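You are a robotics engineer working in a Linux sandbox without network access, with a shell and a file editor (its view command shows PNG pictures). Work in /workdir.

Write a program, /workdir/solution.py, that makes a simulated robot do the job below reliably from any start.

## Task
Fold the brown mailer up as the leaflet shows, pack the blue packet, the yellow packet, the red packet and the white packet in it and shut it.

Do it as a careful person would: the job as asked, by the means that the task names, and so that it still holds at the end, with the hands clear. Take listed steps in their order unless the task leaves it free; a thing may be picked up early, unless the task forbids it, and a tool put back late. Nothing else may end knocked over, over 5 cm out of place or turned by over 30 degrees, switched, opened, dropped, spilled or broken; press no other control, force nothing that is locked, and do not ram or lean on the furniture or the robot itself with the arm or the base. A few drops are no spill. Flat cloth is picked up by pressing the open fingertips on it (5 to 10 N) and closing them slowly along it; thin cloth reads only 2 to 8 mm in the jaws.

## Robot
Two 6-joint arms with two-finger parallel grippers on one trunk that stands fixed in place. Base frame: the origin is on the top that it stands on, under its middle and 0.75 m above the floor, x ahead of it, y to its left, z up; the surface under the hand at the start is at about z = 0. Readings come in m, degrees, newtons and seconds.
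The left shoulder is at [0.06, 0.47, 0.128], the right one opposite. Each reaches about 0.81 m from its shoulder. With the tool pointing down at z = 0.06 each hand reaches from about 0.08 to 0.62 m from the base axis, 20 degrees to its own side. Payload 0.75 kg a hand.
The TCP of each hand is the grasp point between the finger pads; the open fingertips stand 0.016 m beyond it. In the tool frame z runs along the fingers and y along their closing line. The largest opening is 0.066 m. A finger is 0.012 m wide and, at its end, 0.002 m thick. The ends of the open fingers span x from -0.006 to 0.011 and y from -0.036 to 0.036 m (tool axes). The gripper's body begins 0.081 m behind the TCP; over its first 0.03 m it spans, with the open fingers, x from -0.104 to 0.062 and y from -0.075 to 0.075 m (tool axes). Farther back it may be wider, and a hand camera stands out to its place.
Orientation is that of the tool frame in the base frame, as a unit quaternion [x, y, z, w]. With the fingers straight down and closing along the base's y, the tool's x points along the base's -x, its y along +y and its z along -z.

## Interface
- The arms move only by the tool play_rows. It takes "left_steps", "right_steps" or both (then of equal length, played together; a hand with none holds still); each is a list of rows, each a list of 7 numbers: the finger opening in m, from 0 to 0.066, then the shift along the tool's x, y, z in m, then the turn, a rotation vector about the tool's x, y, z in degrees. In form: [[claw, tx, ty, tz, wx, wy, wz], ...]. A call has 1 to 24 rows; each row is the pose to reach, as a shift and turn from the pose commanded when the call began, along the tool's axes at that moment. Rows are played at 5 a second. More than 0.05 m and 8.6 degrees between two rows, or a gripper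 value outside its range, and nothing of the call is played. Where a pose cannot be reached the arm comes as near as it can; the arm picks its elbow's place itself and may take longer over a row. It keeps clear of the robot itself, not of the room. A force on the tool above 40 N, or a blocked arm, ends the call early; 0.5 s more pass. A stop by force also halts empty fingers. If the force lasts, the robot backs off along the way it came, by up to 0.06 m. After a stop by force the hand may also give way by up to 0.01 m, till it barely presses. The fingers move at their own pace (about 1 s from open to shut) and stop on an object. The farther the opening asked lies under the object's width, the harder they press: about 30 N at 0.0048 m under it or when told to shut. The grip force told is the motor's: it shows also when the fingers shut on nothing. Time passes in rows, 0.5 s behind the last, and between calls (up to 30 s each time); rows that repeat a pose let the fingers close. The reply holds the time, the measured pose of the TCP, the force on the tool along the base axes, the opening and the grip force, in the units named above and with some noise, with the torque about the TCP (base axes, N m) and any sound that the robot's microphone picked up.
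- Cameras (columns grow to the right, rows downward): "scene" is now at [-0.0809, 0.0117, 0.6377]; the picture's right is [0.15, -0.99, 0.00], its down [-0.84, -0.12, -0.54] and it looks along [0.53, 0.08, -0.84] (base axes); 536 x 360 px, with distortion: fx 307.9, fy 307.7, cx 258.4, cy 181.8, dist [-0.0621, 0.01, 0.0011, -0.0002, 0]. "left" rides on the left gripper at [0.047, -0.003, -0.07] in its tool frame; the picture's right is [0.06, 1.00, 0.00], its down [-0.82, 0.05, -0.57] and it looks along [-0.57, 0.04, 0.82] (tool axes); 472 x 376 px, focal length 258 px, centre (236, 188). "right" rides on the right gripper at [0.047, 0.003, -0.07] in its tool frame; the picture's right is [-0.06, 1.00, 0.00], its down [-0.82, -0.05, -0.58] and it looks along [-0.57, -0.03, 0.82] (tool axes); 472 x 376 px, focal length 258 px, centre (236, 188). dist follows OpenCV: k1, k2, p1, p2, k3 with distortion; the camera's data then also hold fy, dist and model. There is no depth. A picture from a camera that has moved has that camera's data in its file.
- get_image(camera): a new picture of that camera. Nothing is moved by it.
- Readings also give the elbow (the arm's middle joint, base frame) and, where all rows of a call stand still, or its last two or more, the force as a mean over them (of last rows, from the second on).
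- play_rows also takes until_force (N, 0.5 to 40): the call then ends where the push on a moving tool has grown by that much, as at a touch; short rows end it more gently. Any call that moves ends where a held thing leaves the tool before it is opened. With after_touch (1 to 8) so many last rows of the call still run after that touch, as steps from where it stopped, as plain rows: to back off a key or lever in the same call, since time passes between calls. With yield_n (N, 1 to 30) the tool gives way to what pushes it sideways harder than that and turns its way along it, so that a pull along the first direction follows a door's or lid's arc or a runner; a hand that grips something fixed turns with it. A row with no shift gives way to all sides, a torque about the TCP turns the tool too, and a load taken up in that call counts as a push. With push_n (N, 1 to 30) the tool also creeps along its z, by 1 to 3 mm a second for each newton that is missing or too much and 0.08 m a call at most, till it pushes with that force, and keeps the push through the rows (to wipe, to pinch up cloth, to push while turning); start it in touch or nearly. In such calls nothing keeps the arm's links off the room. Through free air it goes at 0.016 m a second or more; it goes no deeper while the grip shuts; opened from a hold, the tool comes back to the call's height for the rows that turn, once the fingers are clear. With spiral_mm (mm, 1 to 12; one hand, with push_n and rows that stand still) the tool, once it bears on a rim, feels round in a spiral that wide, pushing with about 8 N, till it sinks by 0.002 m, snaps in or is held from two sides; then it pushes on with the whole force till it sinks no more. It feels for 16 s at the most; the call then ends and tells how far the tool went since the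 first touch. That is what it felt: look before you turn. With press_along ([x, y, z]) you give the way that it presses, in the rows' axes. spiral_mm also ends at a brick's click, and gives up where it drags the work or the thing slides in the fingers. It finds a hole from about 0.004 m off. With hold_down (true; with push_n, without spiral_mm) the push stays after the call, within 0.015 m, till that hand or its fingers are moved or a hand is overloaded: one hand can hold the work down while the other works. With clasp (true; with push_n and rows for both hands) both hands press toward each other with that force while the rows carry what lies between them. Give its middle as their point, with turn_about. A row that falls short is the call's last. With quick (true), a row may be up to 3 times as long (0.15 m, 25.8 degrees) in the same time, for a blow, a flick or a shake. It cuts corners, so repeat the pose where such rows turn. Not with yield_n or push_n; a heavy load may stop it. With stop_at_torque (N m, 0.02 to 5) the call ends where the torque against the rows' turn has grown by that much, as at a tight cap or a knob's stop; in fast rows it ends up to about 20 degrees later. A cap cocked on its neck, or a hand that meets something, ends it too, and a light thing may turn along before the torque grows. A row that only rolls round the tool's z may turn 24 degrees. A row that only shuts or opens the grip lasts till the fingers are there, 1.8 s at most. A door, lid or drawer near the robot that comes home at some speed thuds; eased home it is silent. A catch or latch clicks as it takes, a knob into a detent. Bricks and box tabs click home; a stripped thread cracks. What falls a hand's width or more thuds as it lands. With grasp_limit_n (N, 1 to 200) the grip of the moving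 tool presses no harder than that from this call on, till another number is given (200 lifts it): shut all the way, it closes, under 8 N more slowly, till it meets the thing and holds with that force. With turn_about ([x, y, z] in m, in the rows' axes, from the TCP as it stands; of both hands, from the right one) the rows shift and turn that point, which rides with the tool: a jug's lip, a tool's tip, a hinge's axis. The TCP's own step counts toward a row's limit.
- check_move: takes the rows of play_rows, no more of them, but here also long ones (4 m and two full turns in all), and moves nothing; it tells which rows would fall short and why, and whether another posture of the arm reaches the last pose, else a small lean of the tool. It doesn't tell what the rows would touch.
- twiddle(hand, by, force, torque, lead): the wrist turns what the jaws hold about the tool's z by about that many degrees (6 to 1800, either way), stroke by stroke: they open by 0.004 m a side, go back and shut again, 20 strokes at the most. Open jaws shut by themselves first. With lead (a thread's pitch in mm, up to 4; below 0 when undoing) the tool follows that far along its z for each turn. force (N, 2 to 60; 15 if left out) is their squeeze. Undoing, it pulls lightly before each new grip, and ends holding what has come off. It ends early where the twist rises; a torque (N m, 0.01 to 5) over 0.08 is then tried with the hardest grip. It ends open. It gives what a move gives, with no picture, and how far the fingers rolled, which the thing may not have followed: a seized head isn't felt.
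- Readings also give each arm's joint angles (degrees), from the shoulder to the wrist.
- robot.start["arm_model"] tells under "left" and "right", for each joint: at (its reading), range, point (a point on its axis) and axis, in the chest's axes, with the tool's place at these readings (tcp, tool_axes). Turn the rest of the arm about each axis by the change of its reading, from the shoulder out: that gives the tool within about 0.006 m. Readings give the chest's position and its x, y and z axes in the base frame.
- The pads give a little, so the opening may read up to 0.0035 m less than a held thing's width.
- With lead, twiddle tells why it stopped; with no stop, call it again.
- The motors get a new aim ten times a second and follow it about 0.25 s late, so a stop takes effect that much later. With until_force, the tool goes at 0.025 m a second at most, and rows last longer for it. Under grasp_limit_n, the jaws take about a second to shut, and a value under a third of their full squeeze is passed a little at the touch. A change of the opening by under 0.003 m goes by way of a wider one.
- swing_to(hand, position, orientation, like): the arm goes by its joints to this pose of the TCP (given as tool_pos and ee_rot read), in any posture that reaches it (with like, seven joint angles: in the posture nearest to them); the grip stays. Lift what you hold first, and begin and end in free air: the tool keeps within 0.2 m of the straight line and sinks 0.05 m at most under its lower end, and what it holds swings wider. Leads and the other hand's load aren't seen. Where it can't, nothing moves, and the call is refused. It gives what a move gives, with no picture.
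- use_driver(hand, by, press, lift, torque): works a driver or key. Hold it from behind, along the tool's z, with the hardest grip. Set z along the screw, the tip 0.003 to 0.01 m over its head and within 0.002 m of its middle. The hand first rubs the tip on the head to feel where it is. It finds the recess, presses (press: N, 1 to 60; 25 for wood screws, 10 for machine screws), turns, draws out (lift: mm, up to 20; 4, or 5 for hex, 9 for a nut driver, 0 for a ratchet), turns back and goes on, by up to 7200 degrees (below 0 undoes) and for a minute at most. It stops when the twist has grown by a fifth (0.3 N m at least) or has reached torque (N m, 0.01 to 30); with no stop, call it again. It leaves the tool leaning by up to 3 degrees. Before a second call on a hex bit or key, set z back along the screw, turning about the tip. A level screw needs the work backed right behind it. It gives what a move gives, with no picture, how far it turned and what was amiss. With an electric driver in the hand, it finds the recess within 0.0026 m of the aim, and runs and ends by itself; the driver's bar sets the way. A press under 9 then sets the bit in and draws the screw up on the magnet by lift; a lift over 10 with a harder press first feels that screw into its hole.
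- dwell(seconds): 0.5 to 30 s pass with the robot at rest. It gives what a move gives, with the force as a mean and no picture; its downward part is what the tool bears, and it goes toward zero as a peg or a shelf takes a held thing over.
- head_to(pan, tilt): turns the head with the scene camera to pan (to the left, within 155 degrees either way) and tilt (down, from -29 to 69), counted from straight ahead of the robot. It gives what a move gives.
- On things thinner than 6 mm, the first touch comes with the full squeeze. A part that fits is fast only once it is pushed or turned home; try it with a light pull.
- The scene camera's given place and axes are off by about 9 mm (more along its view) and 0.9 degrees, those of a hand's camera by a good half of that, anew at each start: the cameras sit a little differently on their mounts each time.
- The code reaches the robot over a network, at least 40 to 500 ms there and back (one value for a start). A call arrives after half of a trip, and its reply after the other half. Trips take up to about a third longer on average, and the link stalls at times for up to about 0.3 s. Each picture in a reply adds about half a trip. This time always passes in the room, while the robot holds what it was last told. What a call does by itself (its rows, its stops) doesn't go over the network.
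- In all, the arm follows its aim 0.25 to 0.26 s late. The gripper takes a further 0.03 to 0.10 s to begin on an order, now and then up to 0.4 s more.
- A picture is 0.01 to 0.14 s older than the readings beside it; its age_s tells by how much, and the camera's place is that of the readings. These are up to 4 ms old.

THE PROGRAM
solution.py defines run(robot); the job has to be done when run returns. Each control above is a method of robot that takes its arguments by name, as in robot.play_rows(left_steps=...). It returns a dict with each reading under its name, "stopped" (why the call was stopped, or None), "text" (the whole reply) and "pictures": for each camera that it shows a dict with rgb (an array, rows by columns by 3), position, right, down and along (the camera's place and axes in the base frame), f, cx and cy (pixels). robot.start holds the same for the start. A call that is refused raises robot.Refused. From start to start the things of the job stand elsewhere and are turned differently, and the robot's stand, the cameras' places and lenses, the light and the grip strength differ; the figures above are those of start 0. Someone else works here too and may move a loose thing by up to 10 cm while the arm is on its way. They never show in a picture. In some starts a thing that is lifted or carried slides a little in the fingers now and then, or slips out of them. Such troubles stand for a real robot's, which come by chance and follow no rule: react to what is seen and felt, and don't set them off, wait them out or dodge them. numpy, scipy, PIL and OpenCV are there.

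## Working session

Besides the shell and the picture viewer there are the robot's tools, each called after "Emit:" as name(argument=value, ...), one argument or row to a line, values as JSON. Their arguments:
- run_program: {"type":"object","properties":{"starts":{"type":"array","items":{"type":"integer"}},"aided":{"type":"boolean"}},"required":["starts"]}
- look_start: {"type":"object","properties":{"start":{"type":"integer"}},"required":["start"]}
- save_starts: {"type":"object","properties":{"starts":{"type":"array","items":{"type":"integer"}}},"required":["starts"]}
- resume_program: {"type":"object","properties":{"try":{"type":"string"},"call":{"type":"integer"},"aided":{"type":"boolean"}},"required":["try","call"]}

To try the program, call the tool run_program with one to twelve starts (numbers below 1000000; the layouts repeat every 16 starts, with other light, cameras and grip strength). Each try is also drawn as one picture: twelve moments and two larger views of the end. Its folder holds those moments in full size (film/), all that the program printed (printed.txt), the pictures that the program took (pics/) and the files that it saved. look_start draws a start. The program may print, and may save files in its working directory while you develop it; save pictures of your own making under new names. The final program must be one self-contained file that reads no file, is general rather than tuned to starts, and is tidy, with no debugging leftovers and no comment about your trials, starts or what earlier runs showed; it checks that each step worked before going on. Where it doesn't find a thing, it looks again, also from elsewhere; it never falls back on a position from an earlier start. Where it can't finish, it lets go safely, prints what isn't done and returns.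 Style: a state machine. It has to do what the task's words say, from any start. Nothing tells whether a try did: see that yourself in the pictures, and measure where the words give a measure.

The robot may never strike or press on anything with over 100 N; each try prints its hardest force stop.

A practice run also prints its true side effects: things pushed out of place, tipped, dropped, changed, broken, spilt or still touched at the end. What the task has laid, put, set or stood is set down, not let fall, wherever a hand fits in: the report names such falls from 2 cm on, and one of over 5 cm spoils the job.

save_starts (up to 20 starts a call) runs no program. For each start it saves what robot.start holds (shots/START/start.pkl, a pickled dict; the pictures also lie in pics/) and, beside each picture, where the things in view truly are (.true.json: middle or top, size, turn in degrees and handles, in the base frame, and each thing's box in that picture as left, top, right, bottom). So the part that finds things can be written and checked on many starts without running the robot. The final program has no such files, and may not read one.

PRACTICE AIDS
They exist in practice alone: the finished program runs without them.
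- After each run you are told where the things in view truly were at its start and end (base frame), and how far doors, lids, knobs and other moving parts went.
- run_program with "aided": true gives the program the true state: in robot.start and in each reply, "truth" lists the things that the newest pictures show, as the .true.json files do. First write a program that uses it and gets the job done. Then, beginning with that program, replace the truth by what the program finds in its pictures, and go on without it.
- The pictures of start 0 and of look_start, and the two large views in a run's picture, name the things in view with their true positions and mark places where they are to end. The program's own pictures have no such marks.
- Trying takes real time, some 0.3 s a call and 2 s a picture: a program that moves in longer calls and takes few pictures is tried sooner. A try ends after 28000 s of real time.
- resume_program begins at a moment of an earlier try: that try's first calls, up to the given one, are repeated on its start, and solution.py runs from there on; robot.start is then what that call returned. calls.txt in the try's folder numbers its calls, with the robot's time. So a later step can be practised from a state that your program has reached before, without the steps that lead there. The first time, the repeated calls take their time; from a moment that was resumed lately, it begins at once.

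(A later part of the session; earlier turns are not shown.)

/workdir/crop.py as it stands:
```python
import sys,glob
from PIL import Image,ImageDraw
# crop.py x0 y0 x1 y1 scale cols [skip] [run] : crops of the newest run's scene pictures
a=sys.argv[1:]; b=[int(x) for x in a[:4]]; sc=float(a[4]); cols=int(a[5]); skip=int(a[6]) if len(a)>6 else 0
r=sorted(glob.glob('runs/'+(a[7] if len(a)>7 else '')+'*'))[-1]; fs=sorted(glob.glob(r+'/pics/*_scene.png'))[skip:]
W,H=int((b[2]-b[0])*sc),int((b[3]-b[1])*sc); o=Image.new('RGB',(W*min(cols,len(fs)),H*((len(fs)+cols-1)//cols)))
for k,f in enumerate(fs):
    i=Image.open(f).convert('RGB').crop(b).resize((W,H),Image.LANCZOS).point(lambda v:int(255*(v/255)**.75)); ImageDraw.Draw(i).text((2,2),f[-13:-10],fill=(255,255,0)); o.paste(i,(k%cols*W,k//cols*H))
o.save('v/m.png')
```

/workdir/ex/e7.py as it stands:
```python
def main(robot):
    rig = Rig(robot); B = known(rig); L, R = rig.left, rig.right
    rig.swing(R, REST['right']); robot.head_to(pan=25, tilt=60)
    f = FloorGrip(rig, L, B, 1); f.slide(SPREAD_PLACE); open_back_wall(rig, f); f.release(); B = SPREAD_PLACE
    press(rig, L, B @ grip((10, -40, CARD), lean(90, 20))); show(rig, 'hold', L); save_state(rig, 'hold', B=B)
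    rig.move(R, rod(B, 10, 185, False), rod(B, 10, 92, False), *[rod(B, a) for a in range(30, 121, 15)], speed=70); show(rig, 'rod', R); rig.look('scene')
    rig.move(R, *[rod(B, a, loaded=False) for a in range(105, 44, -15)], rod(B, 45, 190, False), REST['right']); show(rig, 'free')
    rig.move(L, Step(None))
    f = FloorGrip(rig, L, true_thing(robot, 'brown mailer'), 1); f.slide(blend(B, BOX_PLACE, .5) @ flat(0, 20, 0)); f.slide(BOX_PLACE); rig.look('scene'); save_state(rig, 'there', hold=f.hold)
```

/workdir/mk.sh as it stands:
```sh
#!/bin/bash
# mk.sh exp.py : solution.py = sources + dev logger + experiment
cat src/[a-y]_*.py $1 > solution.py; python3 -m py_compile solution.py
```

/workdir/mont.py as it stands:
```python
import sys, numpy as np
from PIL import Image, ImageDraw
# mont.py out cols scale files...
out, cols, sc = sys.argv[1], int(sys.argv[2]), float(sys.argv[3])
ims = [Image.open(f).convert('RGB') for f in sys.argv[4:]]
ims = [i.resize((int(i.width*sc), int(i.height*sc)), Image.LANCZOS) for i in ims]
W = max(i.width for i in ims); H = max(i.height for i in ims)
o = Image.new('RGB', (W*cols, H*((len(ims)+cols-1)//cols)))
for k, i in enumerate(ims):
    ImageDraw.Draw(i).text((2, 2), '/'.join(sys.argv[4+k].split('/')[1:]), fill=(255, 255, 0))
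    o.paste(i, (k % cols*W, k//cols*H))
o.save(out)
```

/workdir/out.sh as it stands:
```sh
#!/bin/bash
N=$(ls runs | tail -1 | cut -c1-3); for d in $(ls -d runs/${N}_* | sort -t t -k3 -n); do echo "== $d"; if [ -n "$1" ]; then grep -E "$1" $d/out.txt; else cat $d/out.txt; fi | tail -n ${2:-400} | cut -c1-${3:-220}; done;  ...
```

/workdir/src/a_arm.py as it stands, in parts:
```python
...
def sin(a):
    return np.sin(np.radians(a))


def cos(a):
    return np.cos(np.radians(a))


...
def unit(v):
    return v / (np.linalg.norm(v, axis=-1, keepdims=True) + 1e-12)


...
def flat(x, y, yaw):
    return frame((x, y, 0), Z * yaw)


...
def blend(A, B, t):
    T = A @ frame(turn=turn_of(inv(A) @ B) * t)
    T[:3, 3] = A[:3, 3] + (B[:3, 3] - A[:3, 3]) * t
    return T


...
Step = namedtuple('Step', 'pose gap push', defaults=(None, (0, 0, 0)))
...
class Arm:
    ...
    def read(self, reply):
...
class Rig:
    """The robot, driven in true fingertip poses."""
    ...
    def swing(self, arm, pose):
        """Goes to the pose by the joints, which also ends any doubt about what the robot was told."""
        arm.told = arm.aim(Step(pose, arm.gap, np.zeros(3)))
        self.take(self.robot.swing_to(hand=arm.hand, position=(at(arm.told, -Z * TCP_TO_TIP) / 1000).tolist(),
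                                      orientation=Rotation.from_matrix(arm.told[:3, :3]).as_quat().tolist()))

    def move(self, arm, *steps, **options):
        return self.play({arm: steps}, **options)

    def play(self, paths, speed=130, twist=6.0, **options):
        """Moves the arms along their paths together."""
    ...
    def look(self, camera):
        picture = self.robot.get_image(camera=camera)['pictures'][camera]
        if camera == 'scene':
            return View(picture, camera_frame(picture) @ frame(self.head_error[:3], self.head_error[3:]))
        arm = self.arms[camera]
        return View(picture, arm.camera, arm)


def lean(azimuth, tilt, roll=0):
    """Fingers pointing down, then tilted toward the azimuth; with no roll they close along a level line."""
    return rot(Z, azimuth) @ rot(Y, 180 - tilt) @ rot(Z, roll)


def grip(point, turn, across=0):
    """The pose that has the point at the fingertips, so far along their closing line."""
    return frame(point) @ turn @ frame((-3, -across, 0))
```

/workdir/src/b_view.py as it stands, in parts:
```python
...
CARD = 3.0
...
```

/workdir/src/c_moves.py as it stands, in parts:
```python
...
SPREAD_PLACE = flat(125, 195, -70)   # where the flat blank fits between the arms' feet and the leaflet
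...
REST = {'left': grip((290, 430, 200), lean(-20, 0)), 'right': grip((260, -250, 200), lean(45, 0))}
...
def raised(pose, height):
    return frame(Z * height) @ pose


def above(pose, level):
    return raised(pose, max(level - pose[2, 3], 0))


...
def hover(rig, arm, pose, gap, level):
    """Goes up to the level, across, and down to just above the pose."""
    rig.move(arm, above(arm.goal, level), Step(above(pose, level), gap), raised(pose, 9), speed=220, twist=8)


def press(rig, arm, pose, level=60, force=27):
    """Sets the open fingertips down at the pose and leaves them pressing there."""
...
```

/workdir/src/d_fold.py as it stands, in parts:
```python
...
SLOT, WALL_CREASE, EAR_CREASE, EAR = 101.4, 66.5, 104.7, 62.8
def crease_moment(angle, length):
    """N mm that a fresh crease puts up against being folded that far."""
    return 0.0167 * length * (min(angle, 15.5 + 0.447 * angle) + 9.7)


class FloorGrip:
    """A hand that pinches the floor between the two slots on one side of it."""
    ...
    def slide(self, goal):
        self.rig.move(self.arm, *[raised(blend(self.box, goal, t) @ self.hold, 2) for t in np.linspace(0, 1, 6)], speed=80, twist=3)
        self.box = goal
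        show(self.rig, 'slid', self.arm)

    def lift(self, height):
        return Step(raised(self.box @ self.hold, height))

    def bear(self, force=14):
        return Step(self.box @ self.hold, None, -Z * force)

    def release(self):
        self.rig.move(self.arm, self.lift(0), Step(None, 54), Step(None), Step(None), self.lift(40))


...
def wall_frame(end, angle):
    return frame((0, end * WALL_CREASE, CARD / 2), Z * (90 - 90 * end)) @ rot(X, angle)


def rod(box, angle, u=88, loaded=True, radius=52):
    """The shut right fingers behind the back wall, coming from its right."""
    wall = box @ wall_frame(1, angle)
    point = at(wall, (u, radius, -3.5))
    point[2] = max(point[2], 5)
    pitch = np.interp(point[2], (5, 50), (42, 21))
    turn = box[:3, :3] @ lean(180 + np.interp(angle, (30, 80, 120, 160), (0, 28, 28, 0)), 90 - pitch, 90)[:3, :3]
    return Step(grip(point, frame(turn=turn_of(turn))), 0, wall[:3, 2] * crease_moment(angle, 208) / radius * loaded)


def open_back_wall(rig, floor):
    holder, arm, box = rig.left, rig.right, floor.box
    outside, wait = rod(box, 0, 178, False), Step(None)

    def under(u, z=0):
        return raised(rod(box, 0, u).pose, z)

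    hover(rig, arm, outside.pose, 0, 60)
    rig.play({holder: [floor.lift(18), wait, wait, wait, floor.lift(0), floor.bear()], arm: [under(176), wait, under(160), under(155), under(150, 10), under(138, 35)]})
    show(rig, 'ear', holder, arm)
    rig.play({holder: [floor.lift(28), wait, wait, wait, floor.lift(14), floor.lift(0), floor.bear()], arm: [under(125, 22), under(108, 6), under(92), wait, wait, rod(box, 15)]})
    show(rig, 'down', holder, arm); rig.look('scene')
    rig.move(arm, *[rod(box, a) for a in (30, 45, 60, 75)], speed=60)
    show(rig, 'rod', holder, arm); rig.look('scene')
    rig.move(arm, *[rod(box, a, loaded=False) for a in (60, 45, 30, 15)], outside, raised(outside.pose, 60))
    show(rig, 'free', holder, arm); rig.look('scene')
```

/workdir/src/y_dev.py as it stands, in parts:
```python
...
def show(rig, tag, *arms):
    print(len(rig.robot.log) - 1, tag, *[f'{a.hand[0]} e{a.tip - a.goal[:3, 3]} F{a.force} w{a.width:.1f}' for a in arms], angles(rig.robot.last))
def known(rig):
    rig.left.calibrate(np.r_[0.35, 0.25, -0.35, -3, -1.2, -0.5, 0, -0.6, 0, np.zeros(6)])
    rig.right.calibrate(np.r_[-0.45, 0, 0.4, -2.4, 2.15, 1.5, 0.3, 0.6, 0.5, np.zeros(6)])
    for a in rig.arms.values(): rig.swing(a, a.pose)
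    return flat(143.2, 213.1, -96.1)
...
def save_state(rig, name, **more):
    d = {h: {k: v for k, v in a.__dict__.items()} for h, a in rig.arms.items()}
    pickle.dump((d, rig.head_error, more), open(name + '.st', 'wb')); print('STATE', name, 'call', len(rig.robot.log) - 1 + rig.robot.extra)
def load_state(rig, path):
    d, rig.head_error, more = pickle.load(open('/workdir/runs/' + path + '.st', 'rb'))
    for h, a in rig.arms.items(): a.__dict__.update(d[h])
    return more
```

Emit:
run_program(
  starts=[0],
  aided=true,
)

```text
start 0: the program ran to its end; ended at 28 s after 13 calls; force stops 0; side effects: none; picture: runs/024_start0/film.png
truly, at the start (base frame, m): brown mailer middle [0.141, 0.218, 0.002], turned -96.0 degrees; blue packet middle [0.536, 0.188, 0.008], turned -158.0 degrees; brown mailer inside top [0.145, 0.217, 0.003], turned -96.0 degrees; yellow packet middle [0.277, -0.032, 0.008], turned -87.0 degrees; red packet middle [0.482, 0.345, 0.008], turned 49.0 degrees; white packet middle [0.112, -0.126, 0.008], turned -33.0 degrees; leaflet middle [0.494, -0.56, 0.133], turned -90.0 degrees; large grey hook middle [0.301, -0.376, 0.005], turned -10.0 degrees; brown mailer left back ear middle [0.251, 0.342, 0.002], turned to 0.0 degrees (shut 90.0, open 0.0); brown mailer left lid wing middle [0.348, 0.319, 0.002], turned to 0.0 degrees (shut 90.0, open 0.0); brown mailer left wall top middle [0.158, 0.392, 0.002], turned to 0.0 degrees (shut 90.0, open 0.0); brown mailer left outer wall middle [0.155, 0.357, 0.002], turned to 0.0 degrees (shut 90.0, open 0.0); brown mailer left inner wall middle [0.162, 0.426, 0.002], turned to 0.0 degrees (shut 90.0, open 0.0); white neck cover middle [0.275, -0.26, 0.007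], turned -78.0 degrees; brown mailer back wall middle [0.239, 0.208, 0.002], turned to -0.0 degrees (shut 90.0, open 0.0); brown mailer lid middle [0.335, 0.199, 0.002], turned to -0.0 degrees (shut 90.0, open 0.0)
truly, at the end (base frame, m): brown mailer middle [0.093, 0.227, 0.002], turned -68.0 degrees; blue packet middle [0.536, 0.188, 0.008], turned -158.0 degrees; brown mailer inside top [0.096, 0.229, 0.003], turned -68.0 degrees; yellow packet middle [0.282, -0.032, 0.008], turned -94.0 degrees; red packet middle [0.482, 0.345, 0.008], turned 49.0 degrees; white packet middle [0.112, -0.126, 0.008], turned -33.0 degrees; brown mailer right outer wall middle [0.146, 0.098, 0.002], turned to 0.0 degrees (shut 90.0, open 0.0); brown mailer right back ear middle [0.233, 0.141, 0.01], turned to 17.0 degrees (shut 90.0, open 0.0); brown mailer right wall top middle [0.16, 0.066, 0.002], turned to 0.8 degrees (shut 90.0, open 0.0); brown mailer right lid wing middle [0.32, 0.191, 0.002], turned to 0.2 degrees (shut 90.0, open 0.0); brown mailer right inner wall middle [0.173, 0.034, 0.003], turned to 0.9 degrees (shut 90.0, open 0.0); brown mailer right front ear middle [0.055, 0.066, 0.002], turned to 0.2 degrees (shut 90.0, open 0.0); brown mailer back wall middle [0.183, 0.265, 0.002], turned to -0.0 degrees (shut 90.0, open 0.0); brown mailer lid middle [0.272, 0.302, 0.002], turned to 0.0 degrees (shut 90.0, open 0.0); brown mailer front wall middle [0.002, 0.19, 0.002], turned to 0.1 degrees (shut 90.0, open 0.0); brown mailer tuck flap middle [0.358, 0.337, 0.002], turned to -0.0 degrees (shut 90.0, open 0.0)
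truly, parts that move: brown mailer left back ear turns from 90 (shut) to 0 (open) degrees: 0 at the start, 0 to 0 on the way, 0 at the end; brown mailer left lid wing turns from 90 (shut) to 0 (open) degrees: 0 at the start, 0 to 0 on the way, 0 at the end; brown mailer left wall top turns from 90 (shut) to 0 (open) degrees: 0 at the start, 0 to 0 on the way, 0 at the end; brown mailer left outer wall turns from 90 (shut) to 0 (open) degrees: 0 at the start, 0 to 0 on the way, 0 at the end; brown mailer left inner wall turns from 90 (shut) to 0 (open) degrees: 0 at the start, 0 to 0 on the way, 0 at the end; brown mailer back wall turns from 90 (shut) to 0 (open) degrees: -0 at the start, -0.1 to 1.8 on the way, -0 at the end; brown mailer lid turns from 90 (shut) to 0 (open) degrees: -0 at the start, -0.3 to -0 on the way, 0 at the end; brown mailer right outer wall turns from 90 (shut) to 0 (open) degrees: 0 at the start, 0 to 5.1 on the way, 0 at the end
```

```bash
cd /workdir && ./out.sh; python3 crop.py 130 70 430 320 1 4 1 2>/dev/null
```

```text
== runs/024_start0
9 pinch l e[ 4.7  0.5 -1.9] F[ 0.2  9.3 12.8] w45.9 M139,204,2/-94/0
10 slid l e[-1.6  0.2 -2.3] F[-1.3  8.9  2.2] w41.1 M124,196,2/-70/0
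12 ear l e[-1.8  0.1 -0.1] F[-4.4  1.5 27.1] w41.1 r e[ 3.8 -3.  -0.8] F[ 2.4  0.9 -8.9] w0.0 M121,196,2/-69/0 bw=1.8 rbe=49.1 riw=1.8 row=5.1 rwt=2.2
STOP 13 stopped in row 4 (left hand): the held thing left the tool; the commanded pose is now the measured one
EXC Trouble('stopped in row 4 (left hand): the held thing left the tool; the commanded pose is now the measured one') [('main', 725), ('open_back_wall', 665), ('play', 269)]
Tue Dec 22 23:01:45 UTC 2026
```

```bash
cd /workdir && python3 - <<'E'
s=open('/workdir/src/d_fold.py').read()
a=s.index("    rig.play({holder: [floor.lift(28)"); b=s.index("    rig.move(arm, *[rod(box, a, loaded=False)")
s=s[:a]+'''    save_state(rig, 'ear', hold=floor.hold)
    for path in ([(0, 112, 0), (0, 106, 6)], [(15, 105, 6), (30, 103, 6)], [(45, 98, 5), (60, 92, 3), (75, 88, 0)]):
        steps = [rod(box, a, u, a > 0) for a, u, _ in path]
        rig.move(arm, *[Step(s.pose, 0, s.push - box[:3, 0] * f) for s, (_, _, f) in zip(steps, path)], speed=60)
        show(rig, 'rod', holder, arm); rig.look('scene')
'''+s[b:]
open('/workdir/src/d_fold.py','w').write(s)
E
./mk.sh ex/e7.py
```

```text
(no output)
```

Emit:
run_program(
  starts=[0],
  aided=true,
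)

```text
start 0: the program ran to its end; ended at 51 s after 28 calls; force stops 1, the hardest at 40 N; side effects: sample box is still touched; sample box right back ear is still touched; picture: runs/025_start0/film.png
truly, at the start (base frame, m): brown mailer middle [0.141, 0.218, 0.002], turned -96.0 degrees; blue packet middle [0.536, 0.188, 0.008], turned -158.0 degrees; brown mailer inside top [0.145, 0.217, 0.003], turned -96.0 degrees; yellow packet middle [0.277, -0.032, 0.008], turned -87.0 degrees; red packet middle [0.482, 0.345, 0.008], turned 49.0 degrees; white packet middle [0.112, -0.126, 0.008], turned -33.0 degrees; leaflet middle [0.494, -0.56, 0.133], turned -90.0 degrees; large grey hook middle [0.301, -0.376, 0.005], turned -10.0 degrees; brown mailer left back ear middle [0.251, 0.342, 0.002], turned to 0.0 degrees (shut 90.0, open 0.0); brown mailer left lid wing middle [0.348, 0.319, 0.002], turned to 0.0 degrees (shut 90.0, open 0.0); brown mailer left wall top middle [0.158, 0.392, 0.002], turned to 0.0 degrees (shut 90.0, open 0.0); brown mailer left outer wall middle [0.155, 0.357, 0.002], turned to 0.0 degrees (shut 90.0, open 0.0); brown mailer left inner wall middle [0.162, 0.426, 0.002], turned to 0.0 degrees (shut 90.0, open 0.0); white neck cover middle [0.275, -0.26, 0.007], turned -78.0 degrees; brown mailer back wall middle [0.239, 0.208, 0.002], turned to -0.0 degrees (shut 90.0, open 0.0); brown mailer lid middle [0.335, 0.199, 0.002], turned to -0.0 degrees (shut 90.0, open 0.0)
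truly, at the end (base frame, m): brown mailer middle [0.124, 0.2, 0.002], turned -68.0 degrees; blue packet middle [0.536, 0.188, 0.008], turned -158.0 degrees; brown mailer inside top [0.128, 0.202, 0.003], turned -68.0 degrees; yellow packet middle [0.285, -0.035, 0.008], turned -96.0 degrees; red packet middle [0.482, 0.345, 0.008], turned 49.0 degrees; white packet middle [0.112, -0.126, 0.008], turned -33.0 degrees; brown mailer right back ear middle [0.249, 0.138, 0.035], turned to 91.1 degrees (shut 90.0, open 0.0); brown mailer front wall middle [0.033, 0.164, 0.002], turned to 0.5 degrees (shut 90.0, open 0.0); brown mailer right outer wall middle [0.176, 0.07, 0.002], turned to 0.0 degrees (shut 90.0, open 0.0); brown mailer right wall top middle [0.189, 0.038, 0.002], turned to 0.9 degrees (shut 90.0, open 0.0); brown mailer right inner wall middle [0.202, 0.006, 0.003], turned to 1.0 degrees (shut 90.0, open 0.0); brown mailer right lid wing middle [0.35, 0.161, 0.017], turned to 0.8 degrees (shut 90.0, open 0.0); brown mailer back wall middle [0.215, 0.237, 0.005], turned to 7.0 degrees (shut 90.0, open 0.0); brown mailer right front ear middle [0.084, 0.039, 0.002], turned to 0.4 degrees (shut 90.0, open 0.0); brown mailer left front ear middle [-0.016, 0.289, 0.002], turned to 1.1 degrees (shut 90.0, open 0.0); brown mailer left outer wall middle [0.072, 0.33, 0.002], turned to 0.1 degrees (shut 90.0, open 0.0)
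truly, parts that move: brown mailer left back ear turns from 90 (shut) to 0 (open) degrees: 0 at the start, 0 to 0 on the way, 0 at the end; brown mailer left lid wing turns from 90 (shut) to 0 (open) degrees: 0 at the start, 0 to 0 on the way, 0 at the end; brown mailer left wall top turns from 90 (shut) to 0 (open) degrees: 0 at the start, 0 to 0 on the way, 0 at the end; brown mailer left outer wall turns from 90 (shut) to 0 (open) degrees: 0 at the start, 0 to 0.2 on the way, 0.1 at the end; brown mailer left inner wall turns from 90 (shut) to 0 (open) degrees: 0 at the start, 0 to 0 on the way, 0 at the end; brown mailer back wall turns from 90 (shut) to 0 (open) degrees: -0 at the start, -0 to 28.3 on the way, 7 at the end; brown mailer lid turns from 90 (shut) to 0 (open) degrees: -0 at the start, -1.7 to -0 on the way, -0.7 at the end; brown mailer right outer wall turns from 90 (shut) to 0 (open) degrees: 0 at the start, 0 to 5.5 on the way, 0 at the end
```

```bash
cd /workdir && ./out.sh; python3 crop.py 130 70 430 320 1 4 1 2>/dev/null
```

```text
== runs/025_start0
9 pinch l e[ 4.2  0.7 -2. ] F[-0.7 10.  10.8] w42.2 M141,204,2/-94/0 row=0.8
10 slid l e[-1.9  0.2 -2.4] F[-1.1  9.2  2.9] w41.1 M124,196,2/-71/0
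12 ear l e[-1.3  0.4 -0.2] F[-4.6  3.  25. ] w41.1 r e[ 4.6 -3.5 -1.2] F[ 1.9  1.4 -7.9] w0.0 M122,195,2/-69/0 bw=2.5 l=-0.6 rbe=47.7 riw=1.8 row=5.5 rwt=2.3
STATE ear call 12
13 rod l e[-1.2  0.4 -0.3] F[-2.2 -0.6 23.9] w41.1 r e[19.4 -1.3  4.7] F[ -1.6 -15.8   4.2] w0.0 M122,195,2/-69/0 rbe=26.9 riw=1.8 row=5.5 rwt=2.3
15 rod l e[-1.2  0.3 -0.2] F[-2.6 -1.1 23.5] w41.1 r e[14.1  2.6 13.9] F[17.8 17.  -5.1] w0.0 M122,195,2/-69/0 bw=14.9 rbe=43.2 riw=1.8 row=5.5 rwt=2.3
17 rod l e[-1.5  0.3 -0.2] F[-2.6  0.2 22.9] w41.1 r e[20.5 -3.2  8.1] F[ -2.4 -12.2   6.3] w0.0 M122,195,2/-69/0 bw=28.3 rbe=50.5 riw=1.8 row=5.5 rwt=2.3
19 free l e[-1.4  0.2 -0.2] F[-2.4 -0.4 22.3] w41.1 r e[2.9 0.2 0.4] F[ 0.9  1.7 -7.1] w0.0 M122,195,2/-69/0 bw=4.4 rbe=12.1 riw=1.9 row=5.5 rwt=2.3
25 hold l e[ 0.8 -0.1  1.7] F[-1.1 -0.2 28.4] w65.1 M123,198,2/-70/0 bw=5.3 lfe=1.1 rbe=12.1 riw=2 row=5 rwt=2.4
STATE hold call 25
26 rod r e[-21.2   1.8  -5.2] F[11.  18.  -6.5] w0.0 M124,200,2/-68/0 bw=10.9 lfe=1.1 rbe=89.7 riw=2.4 rlw=0.8 row=4.8 rwt=2.5
STOP 28 stopped in row 11 (left hand): the force on the tool passed its limit at 40 N (the readings are from after the stop); the commanded pose is now the measured one
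EXC Trouble('stopped in row 11 (left hand): the force on the tool passed its limit at 40 N (the readings are from after the stop); the commanded pose is now the measured one') [('main', 729), ('move', 248), ('play', 269)
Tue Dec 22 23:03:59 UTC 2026
```

```bash
cd /workdir
python3 - <<'E'
s=open('/workdir/src/d_fold.py').read()
s=s[:s.index('def rod(')]+'''def ear_grip(box, end, angle, reach=12, load=1.0, down=0):
    """Holding the right ear of a wall that stands at the angle, from the right and above."""
    wall, pitch, lever = wall_frame(end, angle), 50 - 22 * sin(angle) ** 2, 38
    back = wall[:3, :3].T @ (cos(pitch), 0, sin(pitch))
    across = unit(np.cross(back, Y))
    turn = np.eye(4)
    turn[:3, :3] = np.column_stack([np.cross(back, across), across, -back])
    wall = box @ wall
    return Step(wall @ grip((end * EAR_CREASE, lever, 0) + reach * unit(back * (1, 0, 1)), turn), None,
                wall[:3, 2] * load * crease_moment(angle, 208) / lever - Z * down)


def open_wall(rig, floor, end):
    holder, arm, box, wait = rig.left, rig.right, floor.box, Step(None)

    def scoop(reach, z):
        return box @ grip((EAR_CREASE + reach, end * (WALL_CREASE + 34), z), lean(180, 40, 90 * end), -end * 15)

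    hover(rig, arm, scoop(EAR + 10, 4), 30, 60)
    rig.play({holder: [floor.lift(18), wait, wait, wait, floor.lift(0), floor.bear(9)],
              arm: [scoop(EAR + 10, 4), wait, scoop(EAR - 6, 4), scoop(EAR - 10, 4), scoop(EAR - 15, 8), ear_grip(box, end, 0, 40).pose]})
    show(rig, 'ear', holder, arm)
    rig.move(arm, Step(None, 14), ear_grip(box, end, 0).pose, Step(None, 0), wait, wait, speed=60)
    show(rig, 'grasp', holder, arm)
    save_state(rig, 'ear', hold=floor.hold)
    for angles in ((0, 10, 20, 30), (45, 60, 72)):
        rig.move(arm, *[ear_grip(box, end, a) for a in angles], twist=5)
        show(rig, 'roll', holder, arm)
'''
open('/workdir/src/d_fold.py','w').write(s)
E
cat > ex/e7.py <<'E'
def main(robot):
    rig = Rig(robot); B = known(rig); L, R = rig.left, rig.right
    rig.swing(R, REST['right']); robot.head_to(pan=25, tilt=60)
    f = FloorGrip(rig, L, B, 1); f.slide(SPREAD_PLACE); open_wall(rig, f, 1); rig.look('scene')
    B = flat(235, 55, -90); way = [blend(SPREAD_PLACE, B, t) for t in np.linspace(0, 1, 16)]
    rig.play({L: [Step(b @ f.hold, None, -Z * 3) for b in way], R: [ear_grip(b, 1, 65, load=.6) for b in way]}); f.box = B; show(rig, 'there', L, R); rig.look('scene')
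    save_state(rig, 'there', hold=f.hold)
    rig.move(R, ear_grip(B, 1, 55, load=0)); f.release(); show(rig, 'released', R)
    press(rig, L, B @ grip((-205, 0, CARD), lean(0, 15))); show(rig, 'hold', L, R); save_state(rig, 'hold', B=B)
    for angles in ((65, 78, 90), (105, 120, 135), (150, 165, 178)):
        rig.move(R, *[ear_grip(B, 1, a, down=5 * (a < 130)) for a in angles], twist=5); show(rig, 'roll', R); rig.look('scene')
    rig.move(R, *[ear_grip(B, 1, a, load=0) for a in range(165, 89, -15)]); show(rig, 'back', R)
    rig.move(R, Step(None, 24), Step(None), ear_grip(B, 1, 90, 80, 0)); show(rig, 'free'); save_state(rig, 'free', B=B)
E
./mk.sh ex/e7.py
```

```text
(no output)
```

Emit:
run_program(
  starts=[0],
  aided=true,
)

```text
start 0: the program ran to its end; ended at 34 s after 17 calls; force stops 1, the hardest at 42 N; side effects: sample box is still touched; sample box right back ear is still touched; picture: runs/026_start0/film.png
truly, at the start (base frame, m): brown mailer middle [0.141, 0.218, 0.002], turned -96.0 degrees; blue packet middle [0.536, 0.188, 0.008], turned -158.0 degrees; brown mailer inside top [0.145, 0.217, 0.003], turned -96.0 degrees; yellow packet middle [0.277, -0.032, 0.008], turned -87.0 degrees; red packet middle [0.482, 0.345, 0.008], turned 49.0 degrees; white packet middle [0.112, -0.126, 0.008], turned -33.0 degrees; leaflet middle [0.494, -0.56, 0.133], turned -90.0 degrees; large grey hook middle [0.301, -0.376, 0.005], turned -10.0 degrees; brown mailer left back ear middle [0.251, 0.342, 0.002], turned to 0.0 degrees (shut 90.0, open 0.0); brown mailer left lid wing middle [0.348, 0.319, 0.002], turned to 0.0 degrees (shut 90.0, open 0.0); brown mailer left wall top middle [0.158, 0.392, 0.002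], turned to 0.0 degrees (shut 90.0, open 0.0); brown mailer left outer wall middle [0.155, 0.357, 0.002], turned to 0.0 degrees (shut 90.0, open 0.0); brown mailer left inner wall middle [0.162, 0.426, 0.002], turned to 0.0 degrees (shut 90.0, open 0.0); white neck cover middle [0.275, -0.26, 0.007], turned -78.0 degrees; brown mailer back wall middle [0.239, 0.208, 0.002], turned to -0.0 degrees (shut 90.0, open 0.0); brown mailer lid middle [0.335, 0.199, 0.002], turned to -0.0 degrees (shut 90.0, open 0.0)
truly, at the end (base frame, m): brown mailer middle [0.123, 0.193, 0.002], turned -68.0 degrees; blue packet middle [0.536, 0.188, 0.008], turned -158.0 degrees; brown mailer inside top [0.127, 0.194, 0.003], turned -68.0 degrees; yellow packet middle [0.284, -0.031, 0.008], turned -96.0 degrees; red packet middle [0.482, 0.345, 0.008], turned 49.0 degrees; white packet middle [0.112, -0.126, 0.008], turned -33.0 degrees; brown mailer right back ear middle [0.24, 0.095, 0.032], turned to 16.0 degrees (shut 90.0, open 0.0); brown mailer right outer wall middle [0.174, 0.062, 0.004], turned to 5.1 degrees (shut 90.0, open 0.0); brown mailer right wall top middle [0.187, 0.03, 0.008], turned to 2.4 degrees (shut 90.0, open 0.0); brown mailer right lid wing middle [0.285, 0.127, 0.117], turned to 0.1 degrees (shut 90.0, open 0.0); brown mailer right front ear middle [0.083, 0.032, 0.002], turned to 0.5 degrees (shut 90.0, open 0.0); brown mailer right inner wall middle [0.2, -0.001, 0.013], turned to 2.0 degrees (shut 90.0, open 0.0); brown mailer back wall middle [0.198, 0.222, 0.03], turned to 62.4 degrees (shut 90.0, open 0.0); brown mailer front wall middle [0.032, 0.157, 0.002], turned to 0.4 degrees (shut 90.0, open 0.0); brown mailer lid middle [0.24, 0.239,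 0.115], turned to -0.0 degrees (shut 90.0, open 0.0); brown mailer tuck flap middle [0.28, 0.254, 0.197], turned to -0.0 degrees (shut 90.0, open 0.0)
truly, parts that move: brown mailer left back ear turns from 90 (shut) to 0 (open) degrees: 0 at the start, 0 to 0 on the way, 0 at the end; brown mailer left lid wing turns from 90 (shut) to 0 (open) degrees: 0 at the start, 0 to 0 on the way, 0 at the end; brown mailer left wall top turns from 90 (shut) to 0 (open) degrees: 0 at the start, 0 to 0 on the way, 0 at the end; brown mailer left outer wall turns from 90 (shut) to 0 (open) degrees: 0 at the start, 0 to 0 on the way, 0 at the end; brown mailer left inner wall turns from 90 (shut) to 0 (open) degrees: 0 at the start, 0 to 0 on the way, 0 at the end; brown mailer back wall turns from 90 (shut) to 0 (open) degrees: -0 at the start, -0.1 to 67.4 on the way, 62.4 at the end; brown mailer lid turns from 90 (shut) to 0 (open) degrees: -0 at the start, -0 to -0 on the way, -0 at the end; brown mailer right outer wall turns from 90 (shut) to 0 (open) degrees: 0 at the start, 0 to 5.4 on the way, 5.1 at the end
```

```bash
cd /workdir && ./out.sh; python3 crop.py 130 70 430 320 1 5 1 2>/dev/null
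```

```text
== runs/026_start0
9 pinch l e[ 4.2  0.7 -2. ] F[-0.7 10.  10.8] w42.2 M141,204,2/-94/0 row=0.8
10 slid l e[-1.3  0.2 -2.4] F[-1.9  8.4  0.9] w41.1 M124,196,2/-70/0
12 ear l e[-0.   0.7 -0.3] F[-2.5  2.4 21.6] w41.1 r e[ 0.2 -2.  -2.8] F[ -8.8 -14.9   0.5] w30.3 M123,196,2/-69/0 rbe=34.1 riw=1.8 row=5.4 rwt=2.2
13 grasp l e[ 0.   0.6 -0.3] F[-2.3  1.7 19.8] w41.1 r e[ 3.3 -2.   0.8] F[ -9.7 -22.8   6.3] w1.9 M123,196,2/-69/0 rbe=50.4 riw=1.8 row=5.4 rwt=2.2
STATE ear call 13
14 roll l e[ 0.   0.6 -0.3] F[-2.3  1.1 18.9] w41.1 r e[ 5.6 -1.7 -2.7] F[ 14.1  22.4 -11.5] w2.6 M123,196,2/-69/0 bw=20.8 rbe=42.3 riw=1.8 row=5.3 rwt=2.2
15 roll l e[ 0.   0.6 -0.3] F[-2.4  3.2 19.5] w41.1 r e[ 4.3 -3.5  0.4] F[10.4  7.7 -7.5] w2.2 M123,196,2/-69/0 bw=67.4 rbe=11.7 riw=1.9 row=5.3 rwt=2.2
STOP 17 stopped in row 4 (left hand): the force on the tool passed its limit at 42 N (the readings are from after the stop); the commanded pose is now the measured one
EXC Trouble('stopped in row 4 (left hand): the force on the tool passed its limit at 42 N (the readings are from after the stop); the commanded pose is now the measured one') [('main', 729), ('play', 269)]
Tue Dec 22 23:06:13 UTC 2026
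```

```bash
cd /workdir && cat > ex/e7.py <<'E'
def main(robot):
    rig = Rig(robot); L, R = rig.left, rig.right; st = load_state(rig, '026_start0/ear')
    f = FloorGrip.__new__(FloorGrip); f.rig, f.arm, f.box, f.hold = rig, L, SPREAD_PLACE, st['hold']
    rig.move(R, *[ear_grip(f.box, 1, a) for a in (0, 10, 20, 30, 45, 60, 76)], twist=5); show(rig, 'roll', L, R)
    B = flat(235, 55, -90); way = [blend(SPREAD_PLACE, B, t) for t in [0, 0, 0] + list(np.linspace(0, 1, 16))]
    rig.play({L: [Step(raised(b @ f.hold, 2)) for b in way], R: [ear_grip(b, 1, 60, load=.5) for b in way]}); f.box = B; show(rig, 'there', L, R); rig.look('scene')
    save_state(rig, 'there', hold=f.hold)
    rig.move(R, ear_grip(B, 1, 60, load=0)); f.release(); show(rig, 'released', R)
    press(rig, L, B @ grip((-205, 0, CARD), lean(0, 15))); show(rig, 'hold', L, R); save_state(rig, 'hold', B=B)
    for angles in ((65, 78, 90), (105, 120, 135), (150, 165, 178)):
        rig.move(R, *[ear_grip(B, 1, a, down=5 * (a < 130)) for a in angles], twist=5); show(rig, 'roll', R); rig.look('scene')
    rig.move(R, *[ear_grip(B, 1, a, load=0) for a in range(165, 89, -15)]); show(rig, 'back', R)
    rig.move(R, Step(None, 24), Step(None), ear_grip(B, 1, 90, 80, 0)); show(rig, 'free'); save_state(rig, 'free', B=B)
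E
./mk.sh ex/e7.py
```

```text
(no output)
```

Emit:
resume_program(
  try="026_start0",
  call=13,
  aided=true,
)

```text
start 0: the program ran to its end; ended at 36 s after 6 calls; force stops 1, the hardest at 40 N; side effects: sample box is still touched; sample box right back ear is still touched; picture: runs/027_start0/film.png
truly, at the start (base frame, m): brown mailer middle [0.141, 0.218, 0.002], turned -96.0 degrees; blue packet middle [0.536, 0.188, 0.008], turned -158.0 degrees; brown mailer inside top [0.145, 0.217, 0.003], turned -96.0 degrees; yellow packet middle [0.277, -0.032, 0.008], turned -87.0 degrees; red packet middle [0.482, 0.345, 0.008], turned 49.0 degrees; white packet middle [0.112, -0.126, 0.008], turned -33.0 degrees; leaflet middle [0.494, -0.56, 0.133], turned -90.0 degrees; large grey hook middle [0.301, -0.376, 0.005], turned -10.0 degrees; brown mailer left back ear middle [0.251, 0.342, 0.002], turned to 0.0 degrees (shut 90.0, open 0.0); brown mailer left lid wing middle [0.348, 0.319, 0.002], turned to 0.0 degrees (shut 90.0, open 0.0); brown mailer left wall top middle [0.158, 0.392, 0.002], turned to 0.0 degrees (shut 90.0, open 0.0); brown mailer left outer wall middle [0.155, 0.357, 0.002], turned to 0.0 degrees (shut 90.0, open 0.0); brown mailer left inner wall middle [0.162, 0.426, 0.002], turned to 0.0 degrees (shut 90.0, open 0.0); white neck cover middle [0.275, -0.26, 0.007], turned -78.0 degrees; brown mailer back wall middle [0.239, 0.208, 0.002], turned to -0.0 degrees (shut 90.0, open 0.0); brown mailer lid middle [0.335, 0.199, 0.002], turned to -0.0 degrees (shut 90.0, open 0.0)
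truly, at the end (base frame, m): brown mailer middle [0.118, 0.191, 0.002], turned -65.0 degrees; blue packet middle [0.536, 0.188, 0.008], turned -158.0 degrees; brown mailer inside top [0.121, 0.192, 0.003], turned -65.0 degrees; yellow packet middle [0.284, -0.032, 0.008], turned -97.0 degrees; red packet middle [0.482, 0.345, 0.008], turned 49.0 degrees; white packet middle [0.112, -0.126, 0.008], turned -33.0 degrees; brown mailer right back ear middle [0.24, 0.101, 0.033], turned to 22.0 degrees (shut 90.0, open 0.0); brown mailer right outer wall middle [0.176, 0.064, 0.004], turned to 4.9 degrees (shut 90.0, open 0.0); brown mailer right wall top middle [0.191, 0.032, 0.007], turned to 2.7 degrees (shut 90.0, open 0.0); brown mailer right lid wing middle [0.294, 0.139, 0.109], turned to 0.1 degrees (shut 90.0, open 0.0); brown mailer right front ear middle [0.086, 0.028, 0.002], turned to 0.5 degrees (shut 90.0, open 0.0); brown mailer right inner wall middle [0.205, 0.001, 0.013], turned to 2.4 degrees (shut 90.0, open 0.0); brown mailer back wall middle [0.194, 0.226, 0.028], turned to 56.4 degrees (shut 90.0, open 0.0); brown mailer front wall middle [0.029, 0.15, 0.002], turned to 0.4 degrees (shut 90.0, open 0.0); brown mailer lid middle [0.243, 0.248, 0.108], turned to -0.1 degrees (shut 90.0, open 0.0); brown mailer tuck flap middle [0.289, 0.27, 0.185], turned to -0.0 degrees (shut 90.0, open 0.0)
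truly, parts that move: brown mailer left back ear turns from 90 (shut) to 0 (open) degrees: 0 at the start, 0 to 0 on the way, 0 at the end; brown mailer left lid wing turns from 90 (shut) to 0 (open) degrees: 0 at the start, 0 to 0 on the way, 0 at the end; brown mailer left wall top turns from 90 (shut) to 0 (open) degrees: 0 at the start, 0 to 0 on the way, 0 at the end; brown mailer left outer wall turns from 90 (shut) to 0 (open) degrees: 0 at the start, 0 to 0 on the way, 0 at the end; brown mailer left inner wall turns from 90 (shut) to 0 (open) degrees: 0 at the start, 0 to 0 on the way, 0 at the end; brown mailer back wall turns from 90 (shut) to 0 (open) degrees: -0 at the start, -0.1 to 71.9 on the way, 56.4 at the end; brown mailer lid turns from 90 (shut) to 0 (open) degrees: -0 at the start, -0.1 to -0 on the way, -0.1 at the end; brown mailer right outer wall turns from 90 (shut) to 0 (open) degrees: 0 at the start, 0 to 5.4 on the way, 4.9 at the end
```

```bash
cd /workdir && ./out.sh; python3 crop.py 170 70 470 320 1 5 -4 2>/dev/null
```

```text
== runs/027_start0
1 roll l e[ 0.1  0.5 -0.5] F[-2.   2.8 19. ] w41.1 r e[ 4.1 -3.7  0.2] F[12.1  8.6 -7.1] w2.2 M123,196,2/-69/0 bw=71.9 rbe=9.3 riw=2.6 row=4.5 rwt=3.1
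STOP 2 stopped in row 8 (left hand): the force on the tool passed its limit at 40 N (the readings are from after the stop); the commanded pose is now the measured one
EXC Trouble('stopped in row 8 (left hand): the force on the tool passed its limit at 40 N (the readings are from after the stop); the commanded pose is now the measured one') [('main', 729), ('play', 269)]
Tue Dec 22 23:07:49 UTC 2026
```

```bash
cd /workdir && ls && ls src ex && wc -l src/*.py && cat mk.sh out.sh last.sh
```

```text
__pycache__
an1.py
an10.py
an11.py
an2.py
an3.py
an4.py
an5.py
an6.py
an7.py
an8.py
an9.py
base.py
crop.py
dev.py
ex
geo.py
last.sh
mk.sh
mont.py
out.sh
pics
plan.py
plot.py
pnp.pkl
runs
shots
solution.py
src
start0
txt.py
v
vis.py
ex:
e1.py
e2.py
e3.py
e4.py
e5.py
e6.py
e7.py

src:
a_arm.py
b_view.py
c_moves.py
d_fold.py
y_dev.py
  286 src/a_arm.py
  222 src/b_view.py
   60 src/c_moves.py
  104 src/d_fold.py
   51 src/y_dev.py
  723 total
#!/bin/bash
# mk.sh exp.py : solution.py = sources + dev logger + experiment
cat src/[a-y]_*.py $1 > solution.py; python3 -m py_compile solution.py
#!/bin/bash
N=$(ls runs | tail -1 | cut -c1-3); for d in $(ls -d runs/${N}_* | sort -t t -k3 -n); do echo "== $d"; if [ -n "$1" ]; then grep -E "$1" $d/out.txt; else cat $d/out.txt; fi | tail -n ${2:-400} | cut -c1-${3:-220}; done; date
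#!/bin/bash
# last.sh cols scale [skip] : montage of the newest run's pictures
R=$(ls -d runs/* | tail -1); rm -f v/m.png; python3 mont.py v/m.png ${1:-4} ${2:-0.8} $(ls $R/pics/*.png | tail -n +${3:-4}); date; echo $R
```

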